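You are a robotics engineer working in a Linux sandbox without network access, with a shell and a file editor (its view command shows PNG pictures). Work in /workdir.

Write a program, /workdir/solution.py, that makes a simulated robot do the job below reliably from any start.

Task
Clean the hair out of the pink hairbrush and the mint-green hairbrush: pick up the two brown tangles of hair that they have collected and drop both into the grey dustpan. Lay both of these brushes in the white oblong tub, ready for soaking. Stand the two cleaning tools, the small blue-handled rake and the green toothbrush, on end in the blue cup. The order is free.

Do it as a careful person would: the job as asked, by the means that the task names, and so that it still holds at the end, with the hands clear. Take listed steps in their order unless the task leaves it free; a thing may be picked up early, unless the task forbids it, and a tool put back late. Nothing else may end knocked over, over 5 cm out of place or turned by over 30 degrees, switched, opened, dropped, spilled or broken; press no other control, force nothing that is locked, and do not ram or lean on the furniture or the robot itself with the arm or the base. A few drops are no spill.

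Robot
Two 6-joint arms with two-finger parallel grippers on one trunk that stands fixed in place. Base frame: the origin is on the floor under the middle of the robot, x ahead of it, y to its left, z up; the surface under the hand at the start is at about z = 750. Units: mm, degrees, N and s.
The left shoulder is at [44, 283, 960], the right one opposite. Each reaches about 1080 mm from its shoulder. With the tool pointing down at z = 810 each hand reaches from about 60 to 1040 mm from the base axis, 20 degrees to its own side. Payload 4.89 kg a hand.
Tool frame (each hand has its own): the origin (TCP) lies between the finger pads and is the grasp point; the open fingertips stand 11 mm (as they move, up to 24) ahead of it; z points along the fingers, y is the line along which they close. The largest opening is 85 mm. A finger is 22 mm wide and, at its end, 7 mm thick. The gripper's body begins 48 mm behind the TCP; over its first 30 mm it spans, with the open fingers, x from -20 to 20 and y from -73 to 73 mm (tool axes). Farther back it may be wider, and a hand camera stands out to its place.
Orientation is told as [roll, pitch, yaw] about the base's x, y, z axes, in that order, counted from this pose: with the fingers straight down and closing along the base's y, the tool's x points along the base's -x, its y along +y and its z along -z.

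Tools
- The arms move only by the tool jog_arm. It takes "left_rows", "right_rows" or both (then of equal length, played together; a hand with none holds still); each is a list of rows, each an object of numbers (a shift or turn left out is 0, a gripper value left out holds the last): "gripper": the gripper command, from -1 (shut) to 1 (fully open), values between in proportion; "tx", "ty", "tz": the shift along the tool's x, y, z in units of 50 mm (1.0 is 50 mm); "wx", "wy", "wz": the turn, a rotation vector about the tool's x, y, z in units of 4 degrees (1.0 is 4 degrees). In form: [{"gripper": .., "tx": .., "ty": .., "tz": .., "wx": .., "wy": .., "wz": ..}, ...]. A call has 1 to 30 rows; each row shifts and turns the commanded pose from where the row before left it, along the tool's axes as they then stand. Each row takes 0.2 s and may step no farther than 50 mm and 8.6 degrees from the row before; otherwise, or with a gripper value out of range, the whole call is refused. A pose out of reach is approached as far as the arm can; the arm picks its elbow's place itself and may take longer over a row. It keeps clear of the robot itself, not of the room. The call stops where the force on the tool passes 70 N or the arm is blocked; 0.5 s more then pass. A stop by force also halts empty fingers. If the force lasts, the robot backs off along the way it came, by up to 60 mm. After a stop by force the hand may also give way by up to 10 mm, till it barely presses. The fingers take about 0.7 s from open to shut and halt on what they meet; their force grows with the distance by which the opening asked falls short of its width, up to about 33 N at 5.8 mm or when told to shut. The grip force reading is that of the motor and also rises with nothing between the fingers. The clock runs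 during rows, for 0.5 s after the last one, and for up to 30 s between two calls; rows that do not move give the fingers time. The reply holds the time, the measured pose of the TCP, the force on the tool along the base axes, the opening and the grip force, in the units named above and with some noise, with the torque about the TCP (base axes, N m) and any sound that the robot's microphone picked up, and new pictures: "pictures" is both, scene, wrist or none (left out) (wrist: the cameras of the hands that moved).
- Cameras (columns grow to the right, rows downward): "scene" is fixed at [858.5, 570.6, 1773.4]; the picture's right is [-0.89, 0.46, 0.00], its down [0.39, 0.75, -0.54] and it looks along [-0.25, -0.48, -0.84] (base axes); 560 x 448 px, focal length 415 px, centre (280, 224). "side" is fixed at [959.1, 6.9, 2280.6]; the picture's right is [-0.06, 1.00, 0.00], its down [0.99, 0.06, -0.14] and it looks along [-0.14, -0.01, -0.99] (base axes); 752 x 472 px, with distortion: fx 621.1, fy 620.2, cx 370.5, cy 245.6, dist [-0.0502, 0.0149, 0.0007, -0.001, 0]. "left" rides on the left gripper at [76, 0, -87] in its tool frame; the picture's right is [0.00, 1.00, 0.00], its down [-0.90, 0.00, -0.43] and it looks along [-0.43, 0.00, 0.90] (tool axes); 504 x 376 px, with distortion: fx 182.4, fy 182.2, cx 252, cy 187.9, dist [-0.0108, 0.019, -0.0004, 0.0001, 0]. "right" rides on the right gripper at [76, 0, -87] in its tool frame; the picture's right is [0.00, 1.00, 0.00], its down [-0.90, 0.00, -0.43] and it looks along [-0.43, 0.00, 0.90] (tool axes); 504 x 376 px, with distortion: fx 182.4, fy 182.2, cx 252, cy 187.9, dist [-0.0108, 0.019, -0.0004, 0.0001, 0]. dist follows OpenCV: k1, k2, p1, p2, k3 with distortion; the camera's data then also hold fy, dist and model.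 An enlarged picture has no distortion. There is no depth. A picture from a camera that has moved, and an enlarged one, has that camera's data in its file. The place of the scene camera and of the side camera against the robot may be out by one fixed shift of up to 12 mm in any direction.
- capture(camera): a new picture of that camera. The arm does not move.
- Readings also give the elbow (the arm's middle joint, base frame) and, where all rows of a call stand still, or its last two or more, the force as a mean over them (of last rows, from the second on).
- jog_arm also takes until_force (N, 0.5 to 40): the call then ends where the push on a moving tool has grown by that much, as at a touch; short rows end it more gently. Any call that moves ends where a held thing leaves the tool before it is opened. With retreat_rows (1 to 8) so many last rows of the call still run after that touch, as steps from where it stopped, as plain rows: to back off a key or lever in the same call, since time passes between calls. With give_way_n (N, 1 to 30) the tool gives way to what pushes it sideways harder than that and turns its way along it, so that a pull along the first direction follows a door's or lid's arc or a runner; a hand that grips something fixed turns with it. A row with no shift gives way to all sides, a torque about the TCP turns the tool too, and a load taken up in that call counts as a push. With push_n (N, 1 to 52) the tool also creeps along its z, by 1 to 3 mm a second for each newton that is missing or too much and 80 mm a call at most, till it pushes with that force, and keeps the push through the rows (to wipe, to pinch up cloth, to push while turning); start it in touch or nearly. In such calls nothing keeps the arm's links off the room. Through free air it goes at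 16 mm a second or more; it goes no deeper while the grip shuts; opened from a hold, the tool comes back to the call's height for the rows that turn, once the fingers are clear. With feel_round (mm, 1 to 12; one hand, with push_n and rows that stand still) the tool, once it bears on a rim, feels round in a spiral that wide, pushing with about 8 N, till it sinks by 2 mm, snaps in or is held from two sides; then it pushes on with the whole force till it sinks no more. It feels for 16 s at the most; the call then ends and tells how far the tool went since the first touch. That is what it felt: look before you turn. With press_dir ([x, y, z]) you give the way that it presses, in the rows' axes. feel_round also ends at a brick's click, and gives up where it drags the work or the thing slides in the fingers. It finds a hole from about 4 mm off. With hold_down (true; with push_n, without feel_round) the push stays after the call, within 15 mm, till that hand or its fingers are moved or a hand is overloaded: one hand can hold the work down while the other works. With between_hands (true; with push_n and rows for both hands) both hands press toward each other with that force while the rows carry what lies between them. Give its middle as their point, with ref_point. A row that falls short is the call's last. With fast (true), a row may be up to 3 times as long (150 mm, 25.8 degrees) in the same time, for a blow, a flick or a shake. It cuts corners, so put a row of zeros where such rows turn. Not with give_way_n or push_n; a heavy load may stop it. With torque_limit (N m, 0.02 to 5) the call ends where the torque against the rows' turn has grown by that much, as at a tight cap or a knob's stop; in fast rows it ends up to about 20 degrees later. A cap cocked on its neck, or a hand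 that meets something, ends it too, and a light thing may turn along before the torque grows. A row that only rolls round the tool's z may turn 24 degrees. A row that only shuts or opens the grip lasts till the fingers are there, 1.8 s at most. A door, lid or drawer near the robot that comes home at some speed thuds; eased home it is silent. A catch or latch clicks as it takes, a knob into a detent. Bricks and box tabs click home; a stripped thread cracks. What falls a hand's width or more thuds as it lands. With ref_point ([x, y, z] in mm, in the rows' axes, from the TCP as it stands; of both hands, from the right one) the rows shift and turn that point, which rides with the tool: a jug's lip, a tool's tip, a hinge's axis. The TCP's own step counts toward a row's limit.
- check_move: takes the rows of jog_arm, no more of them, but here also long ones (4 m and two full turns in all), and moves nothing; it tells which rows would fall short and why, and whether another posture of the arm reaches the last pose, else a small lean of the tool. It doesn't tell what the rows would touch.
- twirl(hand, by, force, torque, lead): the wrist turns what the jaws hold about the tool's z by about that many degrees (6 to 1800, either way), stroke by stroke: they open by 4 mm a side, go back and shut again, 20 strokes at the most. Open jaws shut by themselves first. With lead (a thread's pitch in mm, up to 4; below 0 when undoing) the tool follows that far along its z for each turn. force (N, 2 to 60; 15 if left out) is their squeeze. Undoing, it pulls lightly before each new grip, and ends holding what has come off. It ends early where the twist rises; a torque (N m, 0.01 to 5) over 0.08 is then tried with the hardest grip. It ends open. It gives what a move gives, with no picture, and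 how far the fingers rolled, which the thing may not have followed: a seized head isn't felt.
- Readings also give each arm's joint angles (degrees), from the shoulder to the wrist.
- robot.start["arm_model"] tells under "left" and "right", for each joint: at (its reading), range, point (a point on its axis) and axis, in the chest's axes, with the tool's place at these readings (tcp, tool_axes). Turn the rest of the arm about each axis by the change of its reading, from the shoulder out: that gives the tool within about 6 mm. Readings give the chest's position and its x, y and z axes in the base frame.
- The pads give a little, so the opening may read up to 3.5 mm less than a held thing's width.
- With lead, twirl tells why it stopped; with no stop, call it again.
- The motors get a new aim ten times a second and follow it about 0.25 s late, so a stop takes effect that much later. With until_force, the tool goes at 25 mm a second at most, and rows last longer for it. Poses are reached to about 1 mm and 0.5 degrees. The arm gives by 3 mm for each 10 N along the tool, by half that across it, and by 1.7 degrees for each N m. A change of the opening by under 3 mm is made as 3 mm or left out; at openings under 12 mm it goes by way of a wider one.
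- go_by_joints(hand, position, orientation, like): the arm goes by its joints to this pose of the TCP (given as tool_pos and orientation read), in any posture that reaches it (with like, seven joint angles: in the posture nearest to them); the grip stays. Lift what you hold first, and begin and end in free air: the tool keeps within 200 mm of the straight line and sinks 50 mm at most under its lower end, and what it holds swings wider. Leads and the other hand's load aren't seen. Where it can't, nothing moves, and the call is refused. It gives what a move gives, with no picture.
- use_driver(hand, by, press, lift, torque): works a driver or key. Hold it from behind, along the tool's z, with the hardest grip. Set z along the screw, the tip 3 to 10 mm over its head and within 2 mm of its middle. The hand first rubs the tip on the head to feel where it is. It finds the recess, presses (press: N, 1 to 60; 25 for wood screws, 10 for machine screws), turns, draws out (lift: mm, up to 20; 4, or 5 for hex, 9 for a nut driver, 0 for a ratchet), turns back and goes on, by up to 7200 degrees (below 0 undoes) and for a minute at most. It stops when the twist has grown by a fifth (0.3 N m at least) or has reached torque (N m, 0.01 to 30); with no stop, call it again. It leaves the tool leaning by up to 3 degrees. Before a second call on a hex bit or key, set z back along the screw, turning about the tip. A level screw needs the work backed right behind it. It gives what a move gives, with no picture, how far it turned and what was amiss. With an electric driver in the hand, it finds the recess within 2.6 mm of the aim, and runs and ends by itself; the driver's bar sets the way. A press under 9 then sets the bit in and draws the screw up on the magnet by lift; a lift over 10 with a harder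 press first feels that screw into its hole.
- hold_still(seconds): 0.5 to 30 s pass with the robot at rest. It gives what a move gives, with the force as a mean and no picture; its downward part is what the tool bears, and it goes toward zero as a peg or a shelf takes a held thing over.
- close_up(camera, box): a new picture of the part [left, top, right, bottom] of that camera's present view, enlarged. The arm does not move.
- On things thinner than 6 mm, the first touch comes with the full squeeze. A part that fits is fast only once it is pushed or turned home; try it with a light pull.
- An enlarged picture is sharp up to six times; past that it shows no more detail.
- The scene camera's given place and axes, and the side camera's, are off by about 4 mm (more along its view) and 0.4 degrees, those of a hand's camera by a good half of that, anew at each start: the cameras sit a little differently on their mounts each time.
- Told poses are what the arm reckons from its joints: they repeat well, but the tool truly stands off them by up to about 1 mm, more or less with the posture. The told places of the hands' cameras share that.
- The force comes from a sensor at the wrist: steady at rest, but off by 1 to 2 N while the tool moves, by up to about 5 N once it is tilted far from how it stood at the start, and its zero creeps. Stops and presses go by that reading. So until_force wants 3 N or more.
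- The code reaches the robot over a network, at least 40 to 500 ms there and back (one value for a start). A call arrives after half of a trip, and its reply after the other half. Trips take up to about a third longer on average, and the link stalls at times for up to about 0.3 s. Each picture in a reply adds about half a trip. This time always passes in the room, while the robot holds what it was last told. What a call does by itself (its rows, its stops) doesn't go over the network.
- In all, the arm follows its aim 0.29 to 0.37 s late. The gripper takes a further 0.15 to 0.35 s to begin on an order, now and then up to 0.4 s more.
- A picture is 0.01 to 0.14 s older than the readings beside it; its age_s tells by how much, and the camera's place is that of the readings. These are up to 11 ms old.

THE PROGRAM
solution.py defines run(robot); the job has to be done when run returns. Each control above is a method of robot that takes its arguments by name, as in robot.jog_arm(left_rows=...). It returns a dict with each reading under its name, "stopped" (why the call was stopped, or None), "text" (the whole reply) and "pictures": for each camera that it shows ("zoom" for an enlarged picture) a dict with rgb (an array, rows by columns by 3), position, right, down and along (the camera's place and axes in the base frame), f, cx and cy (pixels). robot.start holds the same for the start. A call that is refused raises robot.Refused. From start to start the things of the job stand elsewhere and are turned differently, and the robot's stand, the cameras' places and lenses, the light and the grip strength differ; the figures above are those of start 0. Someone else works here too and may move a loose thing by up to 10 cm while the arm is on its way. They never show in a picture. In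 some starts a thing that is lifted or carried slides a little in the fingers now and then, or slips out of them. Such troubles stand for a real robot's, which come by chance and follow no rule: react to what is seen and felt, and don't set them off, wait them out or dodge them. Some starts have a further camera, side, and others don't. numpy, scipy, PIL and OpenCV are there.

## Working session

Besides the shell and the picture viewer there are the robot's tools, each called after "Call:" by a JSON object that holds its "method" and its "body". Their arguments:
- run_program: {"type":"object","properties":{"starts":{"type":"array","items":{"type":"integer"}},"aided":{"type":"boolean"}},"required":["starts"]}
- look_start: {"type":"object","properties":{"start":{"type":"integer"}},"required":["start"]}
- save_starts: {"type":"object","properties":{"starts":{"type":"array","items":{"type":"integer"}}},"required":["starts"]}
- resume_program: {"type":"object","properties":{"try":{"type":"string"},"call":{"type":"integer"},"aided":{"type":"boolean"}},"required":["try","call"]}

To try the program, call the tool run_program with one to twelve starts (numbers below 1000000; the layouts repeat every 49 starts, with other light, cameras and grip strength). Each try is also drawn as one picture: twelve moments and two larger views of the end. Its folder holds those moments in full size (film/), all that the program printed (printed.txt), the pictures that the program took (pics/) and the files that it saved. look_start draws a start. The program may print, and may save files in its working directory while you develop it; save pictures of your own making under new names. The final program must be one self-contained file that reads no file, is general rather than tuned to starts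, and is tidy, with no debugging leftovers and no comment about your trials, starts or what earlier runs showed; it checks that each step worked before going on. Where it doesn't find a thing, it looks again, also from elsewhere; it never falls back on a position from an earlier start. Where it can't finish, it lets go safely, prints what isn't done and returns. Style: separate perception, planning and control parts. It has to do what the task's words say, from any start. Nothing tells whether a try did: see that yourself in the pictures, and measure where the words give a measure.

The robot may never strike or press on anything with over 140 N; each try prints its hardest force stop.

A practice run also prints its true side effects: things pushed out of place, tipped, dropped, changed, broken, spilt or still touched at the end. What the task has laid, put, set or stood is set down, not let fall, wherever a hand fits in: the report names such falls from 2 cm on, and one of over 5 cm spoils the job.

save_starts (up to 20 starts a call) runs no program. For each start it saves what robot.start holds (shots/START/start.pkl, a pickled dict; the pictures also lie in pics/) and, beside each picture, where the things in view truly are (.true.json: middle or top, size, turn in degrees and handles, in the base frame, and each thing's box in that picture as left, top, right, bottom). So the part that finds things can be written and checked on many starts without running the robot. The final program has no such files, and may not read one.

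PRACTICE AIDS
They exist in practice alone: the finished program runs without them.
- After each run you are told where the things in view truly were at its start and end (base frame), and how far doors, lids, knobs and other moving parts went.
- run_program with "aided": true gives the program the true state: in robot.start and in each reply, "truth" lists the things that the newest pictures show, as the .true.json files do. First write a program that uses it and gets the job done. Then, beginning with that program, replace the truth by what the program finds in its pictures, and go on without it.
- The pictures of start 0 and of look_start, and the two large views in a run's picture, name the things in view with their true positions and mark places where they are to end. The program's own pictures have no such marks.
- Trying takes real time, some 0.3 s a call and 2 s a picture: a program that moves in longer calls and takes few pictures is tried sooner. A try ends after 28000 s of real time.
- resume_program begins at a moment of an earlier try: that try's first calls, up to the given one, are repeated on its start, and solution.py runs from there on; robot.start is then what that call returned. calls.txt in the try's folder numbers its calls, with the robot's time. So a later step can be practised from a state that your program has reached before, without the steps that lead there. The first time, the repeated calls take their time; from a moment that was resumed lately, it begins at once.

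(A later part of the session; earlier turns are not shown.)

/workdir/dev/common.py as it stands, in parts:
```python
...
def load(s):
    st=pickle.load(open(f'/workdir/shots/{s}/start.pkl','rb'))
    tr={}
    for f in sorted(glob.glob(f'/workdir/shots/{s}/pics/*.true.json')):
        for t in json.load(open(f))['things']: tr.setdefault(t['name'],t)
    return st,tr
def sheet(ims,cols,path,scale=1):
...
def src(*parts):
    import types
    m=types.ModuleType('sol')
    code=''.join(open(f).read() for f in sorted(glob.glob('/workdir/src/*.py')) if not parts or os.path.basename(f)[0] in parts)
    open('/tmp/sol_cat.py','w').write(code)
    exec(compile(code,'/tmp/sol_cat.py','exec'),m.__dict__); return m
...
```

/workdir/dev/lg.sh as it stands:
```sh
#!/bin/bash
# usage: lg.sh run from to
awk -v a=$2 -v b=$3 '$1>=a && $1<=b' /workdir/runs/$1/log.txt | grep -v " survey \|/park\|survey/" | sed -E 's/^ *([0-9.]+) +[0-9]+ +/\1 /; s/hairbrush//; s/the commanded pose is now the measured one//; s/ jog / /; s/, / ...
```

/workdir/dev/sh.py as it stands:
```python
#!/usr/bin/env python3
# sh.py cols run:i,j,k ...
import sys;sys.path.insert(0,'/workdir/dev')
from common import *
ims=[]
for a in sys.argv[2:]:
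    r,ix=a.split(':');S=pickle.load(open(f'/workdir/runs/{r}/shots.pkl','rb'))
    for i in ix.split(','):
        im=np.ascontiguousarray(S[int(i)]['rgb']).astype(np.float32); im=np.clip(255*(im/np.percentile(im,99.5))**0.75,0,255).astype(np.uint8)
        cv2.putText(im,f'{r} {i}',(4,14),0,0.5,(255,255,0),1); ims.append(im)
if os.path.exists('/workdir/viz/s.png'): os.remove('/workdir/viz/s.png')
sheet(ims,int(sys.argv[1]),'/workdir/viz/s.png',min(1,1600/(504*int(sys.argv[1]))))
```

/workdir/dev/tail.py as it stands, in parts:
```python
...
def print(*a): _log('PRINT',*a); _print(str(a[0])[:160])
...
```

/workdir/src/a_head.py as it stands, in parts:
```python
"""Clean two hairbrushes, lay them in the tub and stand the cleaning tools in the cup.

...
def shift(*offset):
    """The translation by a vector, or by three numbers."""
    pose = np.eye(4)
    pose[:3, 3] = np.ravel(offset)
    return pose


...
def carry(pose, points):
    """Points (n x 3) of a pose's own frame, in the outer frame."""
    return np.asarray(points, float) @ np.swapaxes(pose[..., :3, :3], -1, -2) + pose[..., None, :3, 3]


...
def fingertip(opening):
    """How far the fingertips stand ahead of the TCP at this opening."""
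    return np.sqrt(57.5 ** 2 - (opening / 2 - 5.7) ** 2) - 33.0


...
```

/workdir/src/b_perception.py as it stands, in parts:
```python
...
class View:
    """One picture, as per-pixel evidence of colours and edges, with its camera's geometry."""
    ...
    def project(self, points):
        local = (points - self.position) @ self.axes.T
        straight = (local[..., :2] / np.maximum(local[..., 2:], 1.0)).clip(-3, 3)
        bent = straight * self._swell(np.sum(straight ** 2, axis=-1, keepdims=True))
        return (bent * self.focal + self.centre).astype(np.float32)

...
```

View /workdir/viz/s.png

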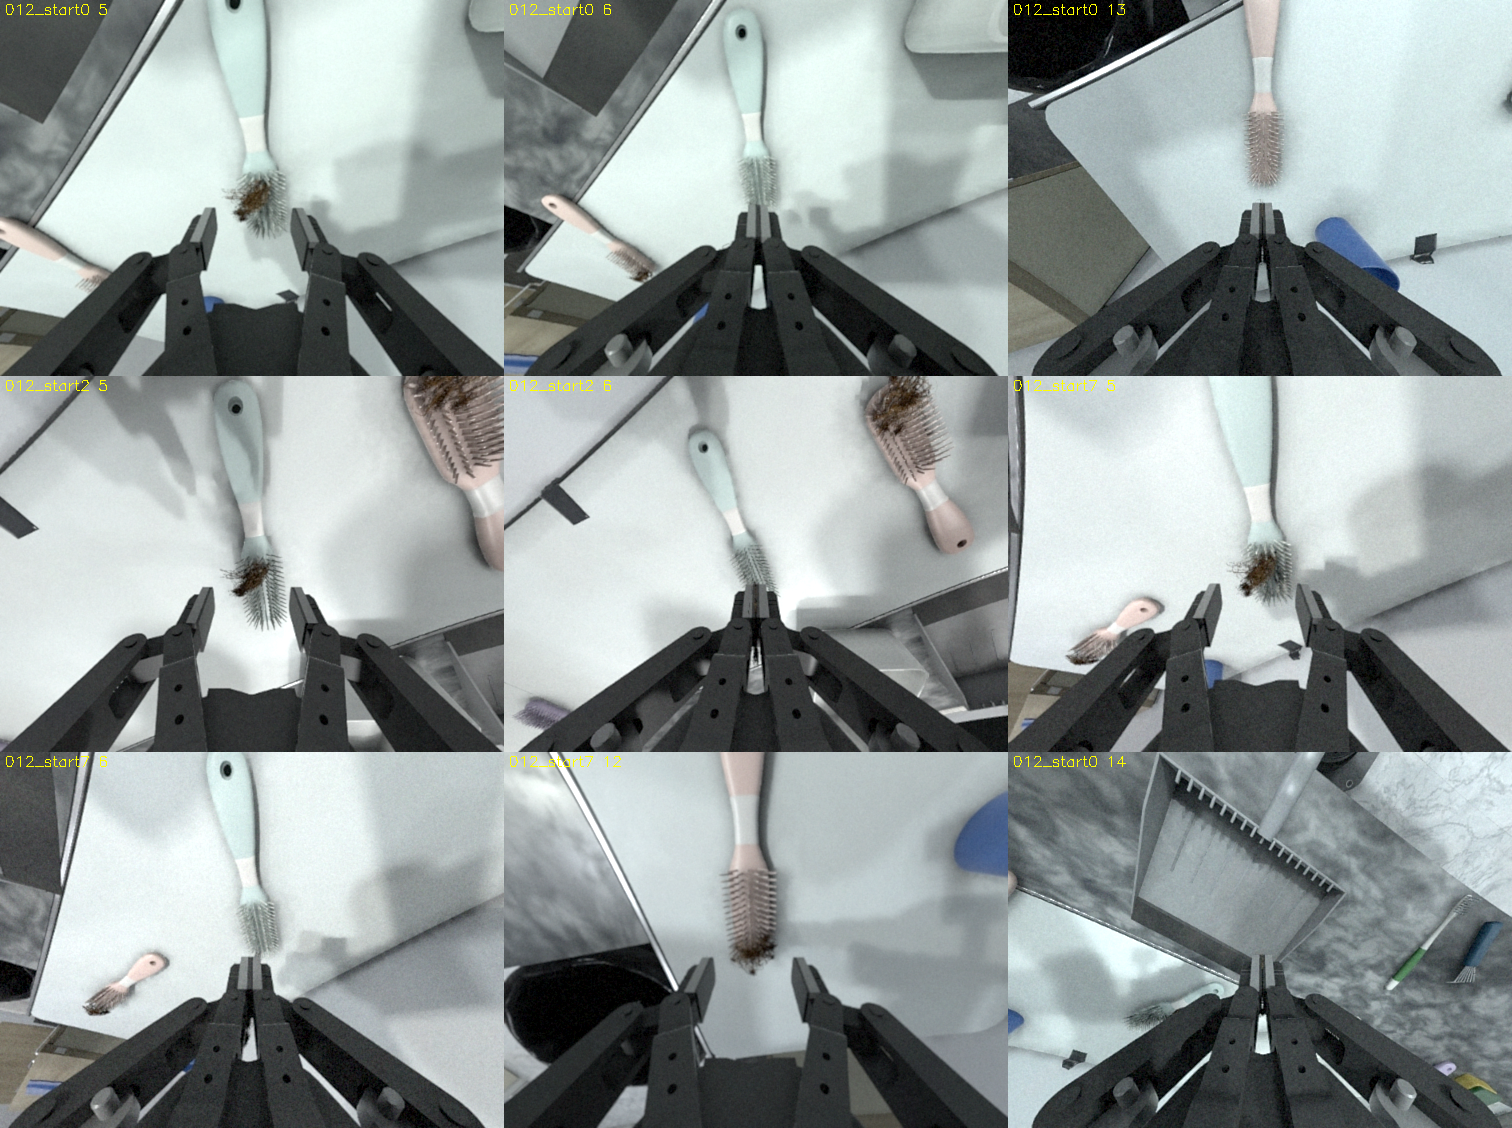

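```bash
cd /workdir && dev/lg.sh 012_start1 150 260 170 | grep -v "locate \(dustpan\|cup\|rake\|tooth\)"; echo ======; grep "locate rake\|PRINT\|close_up.*pick_up\|TRUTH brush-cl" runs/012_start[45]/log.txt | cut -c14-130
```

```text
150.1 #74 capture right pinch shot 28
150.1 TRUTH long hair tangle ([857.0 -62.0 856.0] None None)
150.1 #75 r 10 drop_in_dustpan [535.1 -110.6 935.9] [0 0 15] w 0.8 F [0.4 -0.2 -0.2] 
152.9 #76 capture right drop_in_dustpan shot 29
152.9 TRUTH long hair tangle ([531.0 -112.0 923.0] None None)
152.9 #77 r 6 drop_in_dustpan [535.9 -108.2 798.0] [0 0 15] w 0.8 F [-0.2 0.2 0.4] 
155.5 #78 r 1 drop_in_dustpan [535.9 -108.1 798.0] [0 0 15] w 53.5 F [-0.5 0.2 0.7] 
157.1 #79 r 10 drop_in_dustpan/withdraw [537.1 -108.8 937.1] [0 0 15] w 53.5 F [-0.1 0.5 0.3] 
159.8 #80 capture right drop_in_dustpan shot 30
159.8 TRUTH long hair tangle ([541.0 -117.0 759.0] None None)
159.8 tangles [([541.0 -120.0 760.0] 'dustpan')] true [[626.0 -102.0 759.0] [541.0 -117.0 759.0]]
163.5 #82 l 19 pick_up [849.2 -21.0 882.4] [0 -10 33] w 85.3 F [1.0 0.5 -0.4] 
168.8 #83 capture left pick_up shot 31
168.8 locate mint  [868. -10. 750.] 31 score 0.85 err 0.8 -0.6 0.1
168.8 #84 l 5 pick_up/descend [856.7 -17.4 800.6] [0 -10 31] w 44.3 F [-0.3 0.3 -0.3] 
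171.8 #85 capture left pick_up/descend shot 32
171.8 #86 l 7 pick_up/descend/feel [856.6 -17.4 776.9] [0 -10 31] w 44.3 F [0.7 0.2 0.3] 
174.0 #87 l 1 pick_up [856.7 -17.4 776.8] [0 -10 31] w 22.5 F [0.8 0.1 0.0] 
176.1 #88 capture left pick_up shot 33
176.1 #89 l 7 pick_up/withdraw [849.2 -21.1 880.6] [0 -10 32] w 22.5 F [0.3 0.3 -1.1] 
178.3 #90 l 10 put_down [802.8 227.7 925.9] [11 -10 41] w 0.0 F [-0.4 0.9 -0.7] stopped in row 6 (left hand): the held thing left the tool;  ('heard' 'thud')
180.1 PRINT mint : stopped in row 6 (left hand): the held thing left the tool; 
180.1 PRINT letting go: it is not in the fingers
182.1 TRUTH soaking tub ([837.0 384.0 787.0] 53.0 None)
182.1 TRUTH mint  ([811.0 183.0 764.0] 35.0 0)
190.3 locate tub [839. 385. 750.] 53 score 1.12 err 1.8 -1.5 -0.3
190.3 locate mint  [809. 186. 750.] 39 score 0.80 err 0.1 4.1 4.0
190.3 locate pink  [ 925. -187.  750.] -49 score 0.92 err 4.4 1.7 2.1
190.3 tangles [([628.0 -106.0 760.0] 'dustpan') ([543.0 -121.0 760.0] 'dustpan')] true [[626.0 -102.0 759.0] [541.0 -117.0 759.0]]
206.5 #100 l 11 pick_up [800.8 178.9 880.6] [0 0 39] w 84.8 F [-0.5 0.2 0.3] 
209.4 #101 capture left pick_up shot 38
209.4 locate mint  [812. 182. 750.] 34 score 0.93 err 0.5 -1.8 -1.4
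209.4 #102 l 5 pick_up/descend [804.1 176.3 799.4] [0 0 34] w 44.1 F [-0.6 0.6 0.8] 
211.7 #103 capture left pick_up/descend shot 39
211.7 #104 l 7 pick_up/descend/feel [804.6 176.3 774.6] [0 0 33] w 44.1 F [0.2 0.7 0.4] 
214.0 #105 l 1 pick_up [804.6 176.4 774.6] [0 0 33] w 22.1 F [0.2 1.0 0.4] 
215.8 #106 capture left pick_up shot 40
215.8 #107 l 8 pick_up/withdraw [804.4 176.4 879.9] [0 0 34] w 22.1 F [0.2 1.0 -0.8] 
218.3 #108 l 5 put_down [892.8 328.8 959.9] [-20 -1 52] w 22.1 F [-0.2 0.1 -0.6] 
220.8 #109 capture left put_down shot 41
220.8 TRUTH mint  ([901.0 334.0 950.0] 55.0 19)
220.8 inhand mint  [ 0.5 -3.3 -0.3] pitch 1.9 score 0.85 true mid in assumed frame [-0.5  0.1 -0.4] in fitted [-1.5  3.4 -0.1]
220.8 locate tub [839. 384. 750.] 53 score 1.11 err 1.1 -1.5 -0.4
220.8 #110 l 6 put_down/descend [828.6 381.8 875.4] [-20 0 52] w 22.1 F [0.6 -0.3 -0.2] 
223.9 #111 capture left put_down/descend shot 42
223.9 TRUTH mint  ([838.0 387.0 866.0] 53.0 18)
223.9 #112 l 24 put_down/descend/feel [853.1 359.9 785.7] [-20 -1 52] w 22.1 F [0.6 0.1 0.2] 
229.5 #113 capture left put_down shot 43
229.5 TRUTH mint  ([862.0 366.0 776.0] 52.0 18)
229.5 #114 l 1 put_down [854.2 360.0 785.7] [-20 -1 52] w 32.8 F [0.5 0.1 0.6] 
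231.0 #115 l 5 put_down/withdraw [827.4 380.2 875.8] [-20 0 52] w 33.2 F [0.7 -0.1 0.3] 
232.8 #116 l 6 put_down/withdraw [892.9 330.1 958.3] [-20 0 52] w 84.8 F [0.2 -0.1 1.0] 
234.7 #117 capture left put_down shot 44
234.7 TRUTH mint  ([867.0 362.0 768.0] 52.0 0)
234.7 locate mint  [869. 364. 750.] 51 score 0.98 err 2.5 0.0 -0.8
234.7 #118 l 11 pick_up [893.4 -141.7 873.4] [6 40 135] w 84.8 F [1.1 -0.1 0.2] 
240.5 #119 capture left pick_up shot 45
240.5 locate pink  [ 923. -184.  750.] -50 score 1.02 err -0.0 2.3 1.3
240.5 #120 l 5 pick_up/descend [914.6 -166.7 803.4] [6 40 134] w 44.1 F [0.4 -0.3 0.8] 
242.9 #121 capture left pick_up/descend shot 46
242.9 #122 l 7 pick_up/descend/feel [913.3 -168.4 779.0] [6 40 135] w 44.1 F [0.8 -0.2 0.8] 
245.2 #123 l 1 pick_up [913.3 -168.4 779.0] [6 40 135] w 19.5 F [0.7 0.0 0.9] 
246.6 #124 capture left pick_up shot 47
246.6 #125 l 7 pick_up/withdraw [893.6 -136.4 874.0] [6 40 134] w 19.5 F [0.3 -0.4 -0.3] 
248.9 #126 l 30 put_down [788.6 270.4 964.1] [27 17 -67] w 19.1 F [1.7 0.0 -1.3] 
255.7 #127 l 9 put_down [756.3 396.4 961.2] [-27 37 -144] w 19.1 F [2.1 1.0 -1.7] 
258.1 #128 capture left put_down shot 48
258.1 TRUTH pink  ([764.0 414.0 945.0] 53.0 35)
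258.1 inhand pink  [ 2.6  5.7 -1. ] pitch 4.4 score 0.89 true mid in assumed frame [ 1.  -0.3 -2.1] in fitted [-2.6 -6.1 -1.3]
258.1 locate tub [823. 396. 750.] 53 score 0.52 err 1.6 18.6 0.2
258.1 PRINT pink : the tub is no longer where it was
258.1 #129 l 8 let_go_safely/put_down [777.6 128.4 869.8] [6 40 -176] w 19.1 F [1.8 -0.1 -0.6] 
======
t4/log.txt:   7.7   33       locate rake [292. 277. 750.] 9 score 0.86 err -2.0 -2.9 -0.7
t4/log.txt: 141.1  367       locate rake [293. 279. 750.] 10 score 0.94 err 0.2 -1.3 -0.0
t4/log.txt: 141.1  368 #78 close_up left pick_up/home_in shot 29
t4/log.txt: 141.1  369       locate rake [294. 279. 750.] 10 score 1.09 err 0.7 -1.6 -0.0
t4/log.txt: 151.6  388       TRUTH brush-cleaning rake ([357.0, 391.0, 847.0], -30.0, 4)
t4/log.txt: 153.1  391       TRUTH brush-cleaning rake ([340.0, 401.0, 795.0], -30.0, 4)
t4/log.txt: 155.9  397       TRUTH brush-cleaning rake ([341.0, 401.0, 757.0], -30.0, 1)
t4/log.txt: 160.5  407       locate rake [340. 399. 750.] -30 score 0.94 err 1.1 -1.6 0.4
t4/log.txt: 163.5  412       locate rake [340. 401. 750.] -29 score 0.91 err 0.1 0.0 0.7
t4/log.txt: 163.5  414 #97 close_up left pick_up/home_in shot 37
t4/log.txt: 163.5  414       locate rake [341. 401. 750.] -28 score 1.01 err 0.7 0.4 1.8
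t4/log.txt: 165.3  417       locate rake [326. 408. 750.] -30 score 0.77 err -15.3 -0.7 0.3
t4/log.txt: 165.3  419 #100 close_up left pick_up/home_in shot 39
t4/log.txt: 165.3  419       locate rake [341. 399. 750.] -30 score 0.96 err 2.2 -1.0 -0.4
t4/log.txt: 167.1  422       locate rake [341. 400. 750.] -29 score 0.95 err 1.0 -0.5 1.1
t4/log.txt: 167.1  424 #103 close_up left pick_up/home_in shot 41
t4/log.txt: 167.1  424       locate rake [341. 401. 750.] -28 score 1.02 err 1.3 0.3 1.6
t4/log.txt: 168.8  427       locate rake [340. 401. 750.] -30 score 0.91 err 0.1 -0.4 0.1
t4/log.txt: 168.8  428 #106 close_up left pick_up/home_in shot 43
t4/log.txt: 168.8  429       locate rake [342. 400. 750.] -29 score 0.99 err 1.9 0.3 1.3
t4/log.txt: 168.8  429 PRINT rake: the way to grasp the rake keeps changing
t4/log.txt: 180.0  459       locate rake [339. 398. 750.] -29 score 0.87 err 0.2 -2.8 1.3
t4/log.txt: 199.1  489       locate rake [326. 409. 750.] -29 score 0.78 err -16.2 -0.1 1.3
t4/log.txt: 199.1  490 #118 close_up left pick_up/home_in shot 49
t4/log.txt: 199.1  491       locate rake [327. 409. 750.] -28 score 0.84 err -15.0 0.1 2.2
t4/log.txt: 201.2  495       locate rake [341. 402. 750.] -26 score 0.69 err 0.4 1.8 4.3
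t4/log.txt: 201.2  497 #121 close_up left pick_up/home_in shot 51
t4/log.txt: 201.2  497       locate rake [342. 400. 750.] -29 score 0.80 err 2.3 0.0 1.3
t4/log.txt: 203.1  500       locate rake [341. 401. 750.] -28 score 0.95 err 0.4 0.6 2.2
t4/log.txt: 203.1  502 #124 close_up left pick_up/home_in shot 53
t4/log.txt: 203.1  502       locate rake [304. 421. 750.] 151 score 0.98 err -41.2 -0.7 -179.3
t4/log.txt: 206.5  508       locate rake [339. 399. 750.] -29 score 0.92 err -0.0 -1.9 0.8
t4/log.txt: 206.5  509 #127 close_up left pick_up/home_in shot 55
t4/log.txt: 206.5  510       locate rake [339. 399. 750.] -29 score 1.15 err -0.0 -1.9 0.7
t4/log.txt: 206.5  510 PRINT rake: the way to grasp the rake keeps changing
t4/log.txt: 217.3  540       locate rake [338. 398. 750.] -29 score 0.86 err -0.3 -3.4 1.0
t4/log.txt: 236.5  565       locate rake [340. 401. 750.] -29 score 0.92 err 0.1 -0.2 0.7
t4/log.txt: 236.5  567 #139 close_up left pick_up/home_in shot 61
t4/log.txt: 236.5  567       locate rake [341. 401. 750.] -28 score 1.01 err 1.4 0.5 1.6
t4/log.txt: 238.2  571       locate rake [326. 408. 750.] -30 score 0.80 err -15.5 -0.9 -0.3
t4/log.txt: 238.2  572 #142 close_up left pick_up/home_in shot 63
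t4/log.txt: 238.2  573       locate rake [342. 400. 750.] -29 score 0.99 err 2.3 -0.2 0.8
t4/log.txt: 239.9  577       locate rake [340. 401. 750.] -29 score 0.92 err -0.2 -0.5 0.5
t4/log.txt: 239.9  579 #145 close_up left pick_up/home_in shot 65
t4/log.txt: 239.9  579       locate rake [340. 399. 750.] -30 score 0.98 err 1.2 -1.4 -0.0
t4/log.txt: 241.7  583       locate rake [340. 400. 750.] -29 score 0.93 err 0.7 -0.5 1.0
t4/log.txt: 241.7  585 #148 close_up left pick_up/home_in shot 67
t4/log.txt: 241.7  585       locate rake [341. 400. 750.] -29 score 1.01 err 0.9 -0.4 1.2
t4/log.txt: 241.7  585 PRINT rake: the way to grasp the rake keeps changing
t4/log.txt: 252.7  624       locate rake [339. 398. 750.] -29 score 0.87 err 0.9 -3.5 1.0
t4/log.txt: 271.1  665       locate rake [340. 401. 750.] -30 score 0.95 err -0.1 -0.1 0.5
t4/log.txt: 271.1  667 #160 close_up left pick_up/home_in shot 73
t4/log.txt: 271.1  667       locate rake [341. 400. 750.] -30 score 1.04 err 1.8 -0.4 0.2
t4/log.txt: 272.8  672       locate rake [341. 400. 750.] -30 score 0.90 err 1.5 -0.7 0.2
t4/log.txt: 272.8  674 #163 close_up left pick_up/home_in shot 75
t4/log.txt: 272.8  674       locate rake [342. 400. 750.] -29 score 0.98 err 2.1 -0.2 1.1
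t4/log.txt: 274.5  679       locate rake [340. 400. 750.] -29 score 0.89 err 0.5 -0.4 0.8
t4/log.txt: 274.5  681 #166 close_up left pick_up/home_in shot 77
t4/log.txt: 274.5  681       locate rake [341. 399. 750.] -30 score 0.99 err 1.3 -1.3 -0.5
t4/log.txt: 276.3  685       locate rake [340. 401. 750.] -29 score 0.94 err 0.3 -0.2 1.1
t4/log.txt: 276.3  687 #169 close_up left pick_up/home_in shot 79
t4/log.txt: 276.3  687       locate rake [341. 400. 750.] -29 score 1.01 err 1.3 -0.0 0.9
t4/log.txt: 276.3  687 PRINT rake: the way to grasp the rake keeps changing
t4/log.txt: 279.7  694 PRINT Not done: rake, toothbrush
t5/log.txt:   7.9   31       locate rake [319. -16. 750.] -16 score 0.71 err 0.9 -2.1 -0.2
t5/log.txt: 154.9  401       locate rake [318. -13. 750.] -16 score 0.96 err -1.6 0.4 -0.4
t5/log.txt: 154.9  402 #82 close_up left pick_up/home_in shot 30
t5/log.txt: 154.9  403       locate rake [318. -13. 750.] -15 score 1.16 err -1.6 0.4 0.7
t5/log.txt: 154.9  403 PRINT rake: no way to grasp the rake
t5/log.txt: 169.0  434       locate rake [320. -16. 750.] -16 score 0.75 err 1.1 -1.8 -0.0
t5/log.txt: 189.2  457       locate rake [318. -13. 750.] -16 score 0.96 err -1.6 0.3 0.1
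t5/log.txt: 189.2  458 #94 close_up left pick_up/home_in shot 36
t5/log.txt: 189.2  459       locate rake [318. -13. 750.] -15 score 1.17 err -1.6 0.3 0.7
t5/log.txt: 189.2  459 PRINT rake: no way to grasp the rake
t5/log.txt: 203.5  491       locate rake [320. -16. 750.] -17 score 0.72 err 1.3 -2.0 -1.0
t5/log.txt: 224.4  515       locate rake [318. -14. 750.] -17 score 0.96 err -1.5 -0.0 -0.5
t5/log.txt: 224.4  516 #106 close_up left pick_up/home_in shot 42
t5/log.txt: 224.4  516       locate rake [317. -13. 750.] -15 score 1.16 err -1.8 0.2 0.6
t5/log.txt: 224.4  516 PRINT rake: no way to grasp the rake
t5/log.txt: 240.2  547       locate rake [320. -15. 750.] -15 score 0.72 err 1.7 -0.8 0.7
t5/log.txt: 262.0  569       locate rake [318. -10. 750.] -16 score 0.84 err -2.3 3.6 -0.2
t5/log.txt: 262.0  570 #118 close_up right pick_up/home_in shot 48
t5/log.txt: 262.0  571       locate rake [318. -10. 750.] -17 score 1.01 err -1.6 3.5 -0.6
t5/log.txt: 268.4  584       TRUTH brush-cleaning rake ([321.0, -10.0, 757.0], -16.0, 0)
t5/log.txt: 273.9  601       TRUTH brush-cleaning rake ([340.0, 37.0, 854.0], -119.0, 0)
t5/log.txt: 275.4  606       TRUTH brush-cleaning rake ([340.0, 38.0, 799.0], -119.0, 0)
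t5/log.txt: 278.3  615       TRUTH brush-cleaning rake ([340.0, 38.0, 759.0], -119.0, 0)
t5/log.txt: 282.7  627       locate rake [342.  39. 750.] -120 score 0.98 err -2.6 2.1 -0.4
t5/log.txt: 285.0  635       locate rake [342.  38. 750.] -119 score 0.94 err -1.8 2.6 0.8
t5/log.txt: 285.0  637 #137 close_up right pick_up/home_in shot 56
t5/log.txt: 285.0  637       locate rake [342.  38. 750.] -119 score 1.13 err -1.6 2.7 0.9
t5/log.txt: 291.5  654       TRUTH brush-cleaning rake ([342.0, 36.0, 757.0], -119.0, 1)
t5/log.txt: 297.2  671       TRUTH brush-cleaning rake ([587.0, -364.0, 949.0], 169.0, 68)
t5/log.txt: 299.0  677       TRUTH brush-cleaning rake ([649.0, -327.0, 935.0], 108.0, 90)
t5/log.txt: 305.7  696       TRUTH brush-cleaning rake ([651.0, -327.0, 819.0], 58.0, 90)
t5/log.txt: 312.1  709       TRUTH brush-cleaning rake ([640.0, -322.0, 808.0], -5.0, 113)
t5/log.txt: 347.7  787       TRUTH brush-cleaning rake ([636.0, -322.0, 809.0], -5.0, 109)
t5/log.txt: 347.7  788 PRINT toothbrush: it is not seen in the cup
t5/log.txt: 353.3  793 PRINT The job is done.
```

```bash
cd /workdir && grep -h -A3 "capture.*put_down/home_in" runs/012_start[13456]/log.txt | grep "inhand\|locate\|capture" | sed -E 's/ +/ /g; s/hairbrush//; s/true mid in assumed frame/T/' | cut -c1-150
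```

```text
 220.8 573 #109 capture left put_down/home_in shot 41
 220.8 574 inhand mint  [ 0.5 -3.3 -0.3] pitch 1.9 score 0.85 T [-0.5 0.1 -0.4] in fitted [-1.5 3.4 -0.1]
 220.8 574 locate tub [839. 384. 750.] 53 score 1.11 err 1.1 -1.5 -0.4
 258.1 643 #128 capture left put_down/home_in shot 48
 258.1 643 inhand pink  [ 2.6 5.7 -1. ] pitch 4.4 score 0.89 T [ 1. -0.3 -2.1] in fitted [-2.6 -6.1 -1.3]
 258.1 643 locate tub [823. 396. 750.] 53 score 0.52 err 1.6 18.6 0.2
 260.9 651 #130 capture left let_go_safely/put_down/home_in shot 49
 260.9 651 inhand pink  [ 5.1 1. -1.3] pitch 4.9 score 0.63 T [ 0.8 -0.8 -2.3] in fitted [-5.5 -1.8 -1.4]
 155.2 433 #67 capture left put_down/home_in shot 23
 155.2 433 inhand mint  [ 0.7 -0. -0.6] pitch 3.0 score 0.83 T [0.7 0.8 0.1] in fitted [-0.9 0.8 0.6]
 155.2 433 locate tub [721. 327. 750.] -3 score 0.98 err 3.9 -1.2 -0.3
 205.2 515 #87 capture right put_down/home_in shot 30
 205.2 515 inhand pink  [-1.1 1. -0.2] pitch 1.4 score 0.93 T [-3.1 -0.3 0.3] in fitted [-2.3 -1.3 0.4]
 205.2 516 locate tub [767. 388. 750.] 81 score 0.49 err -39.0 -64.6 83.5
 208.4 521 #89 capture right let_go_safely/put_down/home_in shot 31
 208.4 521 inhand pink  [-1.1 0.8 -0.3] pitch 1.9 score 0.82 T [-2.9 -0.3 -0.2] in fitted [-2.2 -1.1 0. ]
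 280.0 670 #116 capture left put_down/home_in shot 42
 280.0 670 inhand pink  [-1.1 5.6 -0.5] pitch 3.4 score 0.82 T [-1.2 0.7 -0.8] in fitted [-0.9 -4.9 -0.3]
 280.0 670 locate tub [724. 326. 750.] -3 score 1.09 err 1.0 -0.2 -0.4
 315.0 753 #135 capture left put_down/home_in shot 50
 315.0 753 inhand rake [-0.5 -0.2 0. ] pitch -0.0 score 1.06 T [ 0.3 0.8 -0.7] in fitted [ 0.7 1. -0.7]
 348.9 811 #154 capture left put_down/home_in shot 58
 348.9 811 inhand rake [ 0.1 -0. 0. ] pitch -0.0 score 1.19 T [ 0.7 0.1 -0.4] in fitted [ 0.7 0.1 -0.4]
 348.9 811 locate cup [ 741. -324. 750.] -4 score 1.02 err -0.6 0.3 0.0
 387.8 861 #173 capture left put_down/home_in shot 66
 387.8 861 inhand toothbrush [ 0.8 -0.2 -0.2] pitch 1.4 score 0.92 T [ 0.3 -1.2 -0.7] in fitted [-0.7 -1. -0.5]
 387.8 861 locate cup [ 741. -323. 750.] 0 score 1.05 err -1.4 0.8 0.0
 93.2 281 #49 capture left put_down/home_in shot 17
 93.2 281 inhand mint  [-0.4 -0.3 -0.6] pitch 3.5 score 0.88 T [-0.3 0.2 -0.5] in fitted [-0.8 0.5 0.1]
 93.2 281 locate tub [691. 300. 750.] -179 score 1.01 err -0.2 1.2 0.9
 124.4 335 #67 capture left put_down/home_in shot 24
 124.4 335 inhand pink  [-2.5 -1.2 -0.5] pitch 3.6 score 0.79 T [-2.1 -0.2 -0.1] in fitted [-0.5 1. 0.4]
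 124.4 336 locate tub [698. 301. 750.] -179 score 0.95 err -6.9 0.1 0.6
 151.6 388 #86 capture left put_down/home_in shot 32
 151.6 388 inhand rake [-0.1 -0.7 -2.6] pitch 3.2 score 1.44 T [-0.5 0.5 -3.1] in fitted [-0.7 1.2 -0.5]
 93.7 288 #49 capture left put_down/home_in shot 17
 93.7 288 inhand mint  [-1. -0.7 -0.5] pitch 3.3 score 0.88 T [-2.9 -0.2 -0.5] in fitted [-2.7 0.5 -0.1]
 93.7 288 locate tub [542. 294. 750.] 85 score 1.01 err 1.3 1.9 -0.4
 129.8 358 #70 capture right put_down/home_in shot 25
 129.8 358 inhand pink  [ 0.4 -3.2 -0.4] pitch 2.3 score 0.95 T [-3.4 -0.3 -0.6] in fitted [-4.4 2.8 -0.3]
 129.8 358 locate tub [544. 295. 750.] 85 score 1.07 err -0.5 3.7 -0.1
 273.9 601 #126 capture right put_down/home_in shot 51
 273.9 601 inhand rake [-0.5 2.4 0. ] pitch 0.0 score 1.23 T [ 2.2 0.9 -0.2] in fitted [ 2.8 -1.5 -0.2]
 297.2 671 #145 capture right put_down/home_in shot 59
 297.2 671 inhand rake [ 0.1 1.3 -4. ] pitch 4.8 score 1.11 T [1.1 0.6 0.3] in fitted [ 0.1 -0.7 4.3]
 297.2 671 locate cup [ 650. -326. 750.] -3 score 0.92 err 1.4 -3.2 -0.0
 331.2 754 #165 capture left put_down/home_in shot 67
 331.2 754 inhand toothbrush [ 0.1 1.5 -0.2] pitch 1.3 score 0.94 T [ 1.7 -0.5 -0.3] in fitted [ 1.4 -2.1 -0. ]
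 331.2 754 locate cup [ 648. -327. 750.] -5 score 1.01 err -0.7 -3.7 -0.0
 109.5 298 #48 capture left put_down/home_in shot 17
 109.5 298 inhand mint  [-3.9 -2.5 -0.9] pitch 7.9 score 0.78 T [-1.1 -0.3 0.3] in fitted [0.7 2.2 1.5]
 109.5 298 locate tub [709. 419. 750.] -2 score 0.98 err 5.2 -3.2 -1.0
 148.0 371 #66 capture left put_down/home_in shot 24
 148.0 371 inhand pink  [ 5.1 0.8 -2.1] pitch 7.7 score 0.80 T [5.4 1.5 1.7] in fitted [-2.2 0.7 3.7]
 148.0 371 locate tub [701. 424. 750.] -1 score 1.04 err -3.1 2.2 -0.4
 193.1 449 #86 capture right put_down/home_in shot 32
 193.1 449 inhand rake [-1.8 -2. -1.4] pitch 1.7 score 1.09 T [ 0.9 -0.3 0.7] in fitted [2.4 1.7 2.2]
 193.1 450 locate cup [ 880. -260. 750.] -3 score 1.05 err 3.6 1.7 0.0
 235.4 522 #105 capture right put_down/home_in shot 40
 235.4 522 inhand toothbrush [-0.6 -0.3 1.4] pitch -9.6 score 0.98 T [2.2 0.3 0. ] in fitted [ 4. 0.6 -1.9]
 262.2 570 #123 capture right put_down/home_in shot 47
 262.2 570 inhand toothbrush [ 1.1 -0.1 1.4] pitch -8.3 score 0.97 T [ 4.1 -1. -0.4] in fitted [ 4. -0.9 -2.3]
 290.9 613 #141 capture right put_down/home_in shot 54
 290.9 613 inhand toothbrush [-1. -0.8 0.1] pitch -0.9 score 0.94 T [ 2. 0.1 -0.3] in fitted [ 3.1 0.9 -0.5]
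 290.9 613 locate cup [ 878. -261. 750.] -4 score 0.95 err 1.9 1.2 -0.0
```

```bash
cd /workdir && dev/lg.sh 012_start4 160 169 170; dev/lg.sh 012_start5 305 354 170; python3 dev/sh.py 3 012_start1:48 012_start3:30 012_start4:38,39,53 012_start5:67,68,69,70
```

```text
160.5 #94 capture left put_down shot 35
160.5 locate rake [340. 399. 750.] -30 score 0.94 err 1.1 -1.6 0.4
160.5 #95 l 9 pick_up [255.2 446.8 867.6] [0 45 36] w 84.8 F [0.0 2.3 0.0] 
163.5 #96 capture left pick_up shot 36
163.5 locate rake [340. 401. 750.] -29 score 0.91 err 0.1 0.0 0.7
163.5 #97 close_up left pick_up shot 37
163.5 locate rake [341. 401. 750.] -28 score 1.01 err 0.7 0.4 1.8
163.5 #98 l 1 pick_up [256.5 447.1 868.4] [0 45 38] w 84.8 F [0.2 2.2 0.2] 
165.3 #99 capture left pick_up shot 38
165.3 locate rake [326. 408. 750.] -30 score 0.77 err -15.3 -0.7 0.3
165.3 #100 close_up left pick_up shot 39
165.3 locate rake [341. 399. 750.] -30 score 0.96 err 2.2 -1.0 -0.4
165.3 #101 l 1 pick_up [257.0 447.4 868.7] [0 45 36] w 84.8 F [-0.2 2.8 0.3] 
167.1 #102 capture left pick_up shot 40
167.1 locate rake [341. 400. 750.] -29 score 0.95 err 1.0 -0.5 1.1
167.1 #103 close_up left pick_up shot 41
167.1 locate rake [341. 401. 750.] -28 score 1.02 err 1.3 0.3 1.6
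167.1 #104 l 1 pick_up [256.5 447.2 868.6] [0 45 38] w 84.8 F [0.0 2.8 0.7] 
168.8 #105 capture left pick_up shot 42
168.8 locate rake [340. 401. 750.] -30 score 0.91 err 0.1 -0.4 0.1
168.8 #106 close_up left pick_up shot 43
168.8 locate rake [342. 400. 750.] -29 score 0.99 err 1.9 0.3 1.3
168.8 PRINT rake: the way to grasp the rake keeps changing
305.7 #149 capture right put_down shot 61
305.7 TRUTH brush-cleaning rake ([651.0 -327.0 819.0] 58.0 90)
305.7 #150 r 1 put_down [631.1 -323.1 873.7] [0 -62 -11] w 44.1 F [-2.1 0.0 -0.1] 
307.1 #151 r 8 put_down/leave_cup [535.0 -305.7 924.6] [0 -62 -11] w 44.1 F [-1.9 -0.2 -0.6] 
309.4 #152 r 9 put_down/leave_cup [690.3 -319.2 1060.3] [0 0 9] w 84.7 F [-0.2 -0.1 -0.1] 
312.1 #153 capture right put_down/leave_cup shot 62
312.1 TRUTH brush-cleaning rake ([640.0 -322.0 808.0] -5.0 113)
312.1 #154 close_up right put_down/leave_cup shot 63
312.1 locate cup [ 650. -324.  750.] 2 score 0.98 err 1.4 -1.2 0.0
315.4 #156 l 12 pick_up [318.1 218.8 876.4] [0 28 8] w 85.0 F [1.0 -0.1 -1.0] 
319.4 #157 capture left pick_up shot 64
319.4 locate toothbrush [278. 211. 750.] -172 score 0.97 err -1.5 1.0 0.1
319.4 #158 l 5 pick_up/descend [292.2 213.8 801.4] [0 28 8] w 32.5 F [0.7 0.0 -0.1] 
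321.6 #159 capture left pick_up/descend shot 65
321.6 #160 l 7 pick_up/descend/feel [291.7 212.8 775.6] [0 28 8] w 32.5 F [0.4 0.4 0.0] 
323.9 #161 l 1 pick_up [291.6 213.3 776.4] [0 28 8] w 10.8 F [-0.8 1.0 2.9] 
325.2 #162 capture left pick_up shot 66
325.2 #163 l 7 pick_up/withdraw [317.5 217.0 876.1] [0 28 8] w 10.8 F [0.1 0.9 -1.7] 
327.5 #164 l 15 put_down [611.6 -271.2 1029.5] [0 -40 -90] w 10.5 F [-0.6 -0.3 -0.2] 
331.2 #165 capture left put_down shot 67
331.2 TRUTH old toothbrush ([612.0 -282.0 1008.0] -88.0 68)
331.2 inhand toothbrush [ 0.1  1.5 -0.2] pitch 1.3 score 0.94 true mid in assumed frame [ 1.7 -0.5 -0.3] in fitted [ 1.4 -2.1 -0. ]
331.2 locate cup [ 648. -327.  750.] -5 score 1.01 err -0.7 -3.7 -0.0
331.2 #166 l 4 put_down/descend [660.3 -307.0 1012.4] [1 -62 -91] w 10.5 F [-0.2 -1.1 2.0] 
333.0 #167 capture left put_down/descend shot 68
333.0 TRUTH old toothbrush ([661.0 -326.0 996.0] -1.0 90)
333.0 #168 l 30 put_down/descend/feel [661.7 -307.6 893.0] [0 -62 -90] w 10.5 F [-0.8 -0.6 1.2] 
339.9 #169 l 4 put_down/descend/feel [661.6 -307.9 876.8] [0 -62 -90] w 10.5 F [0.5 -1.0 1.2] 
341.4 #170 capture left put_down shot 69
341.4 TRUTH old toothbrush ([661.0 -327.0 861.0] -2.0 90)
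341.4 #171 l 1 put_down [661.7 -307.8 877.0] [0 -62 -90] w 36.4 F [0.4 -0.8 1.3] 
343.1 #172 l 8 put_down/leave_cup [661.7 -210.9 928.9] [0 -62 -90] w 36.4 F [-0.3 -1.1 0.9] 
345.4 #173 l 8 put_down/leave_cup [627.4 -299.3 1060.4] [0 -20 -52] w 85.0 F [0.1 -0.8 -0.1] 
347.7 #174 capture left put_down/leave_cup shot 70
347.7 TRUTH brush-cleaning rake ([636.0 -322.0 809.0] -5.0 109)
347.7 TRUTH old toothbrush ([643.0 -296.0 839.0] 131.0 109)
347.7 #175 close_up left put_down/leave_cup shot 71
347.7 locate cup [ 650. -326.  750.] 6 score 0.85 err 0.9 -3.4 -0.0
347.7 PRINT toothbrush: it is not seen in the cup
347.7 #176 l 22 park [399.5 639.4 1170.1] [0 0 0] w 85.0 F [0.2 -1.1 -0.1] 
353.3 PRINT The job is done.
```

View /workdir/viz/s.png

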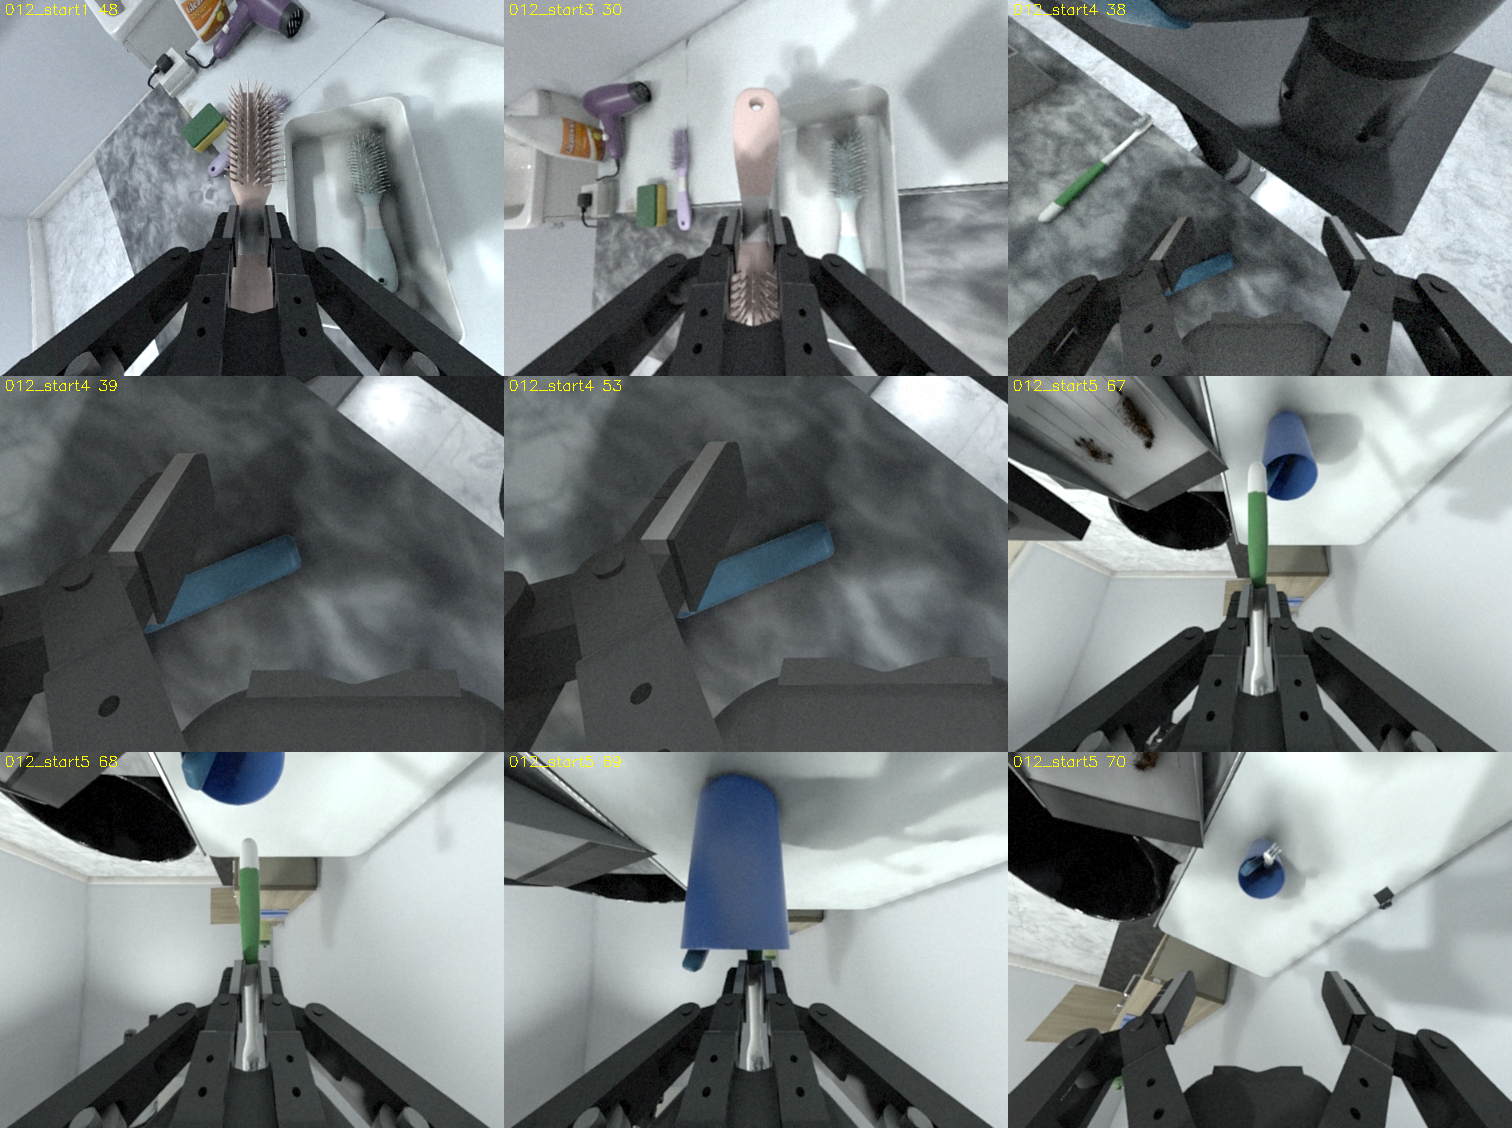

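```bash
cd /workdir/dev && cat > t_cal0.py <<'E'
from common import *
m=src('a','b')
ims=[]
for s in (0,1,2,3,4,7):
    S=pickle.load(open(f'../runs/012_start{s}/shots.pkl','rb'))
    st,tr=load(s)
    for c in ('left','right'):
        p=st['pictures'][c]
        from scipy.spatial.transform import Rotation as R
        T=m.shift(st[c+'_tool_pos']);T[:3,:3]=R.from_euler('xyz',st[c+'_orientation'],degrees=True).as_matrix();T=T@m.DOWN
        v=m.View(p);w=st[c+'_gripper_width']/2;tip=m.fingertip(2*w)
        im=np.clip(255*(p['rgb']/200.)**0.6,0,255).astype(np.uint8)
        K=3;im=cv2.resize(im,None,fx=K,fy=K,interpolation=cv2.INTER_CUBIC)
        for sg in(-1,1):
            for q in v.project(m.carry(T,[(11,sg*w,tip),(11,sg*(w+7),tip),(11,sg*w,tip-37),(11,sg*(w+7),tip-37),(-11,sg*w,tip),(-11,sg*w,tip-37)])):
                cv2.circle(im,tuple(int(x) for x in (q+.5)*K),1,(255,0,0),-1)
        ims.append(im[200*K:310*K,130*K:380*K])
print(tr['long hair tangle'],tr['round hair tangle'])
sheet(ims,2,'../viz/s.png')
E
python3 t_cal0.py
```

```text
{'name': 'long hair tangle', 'centre': [929.0, 15.0, 794.0], 'corners': [[939.0, 17.0, 770.0], [932.0, 27.0, 786.0], [916.0, 7.0, 810.0], [923.0, 3.0, 792.0]], 'top_z': 817.0, 'box': [189, 245, 202, 257]} {'name': 'round hair tangle', 'centre': [850.0, -355.0, 781.0], 'corners': [[866.0, -356.0, 778.0], [859.0, -337.0, 783.0], [830.0, -348.0, 778.0], [849.0, -371.0, 780.0]], 'top_z': 787.0, 'box': [62, 220, 82, 235]}
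```

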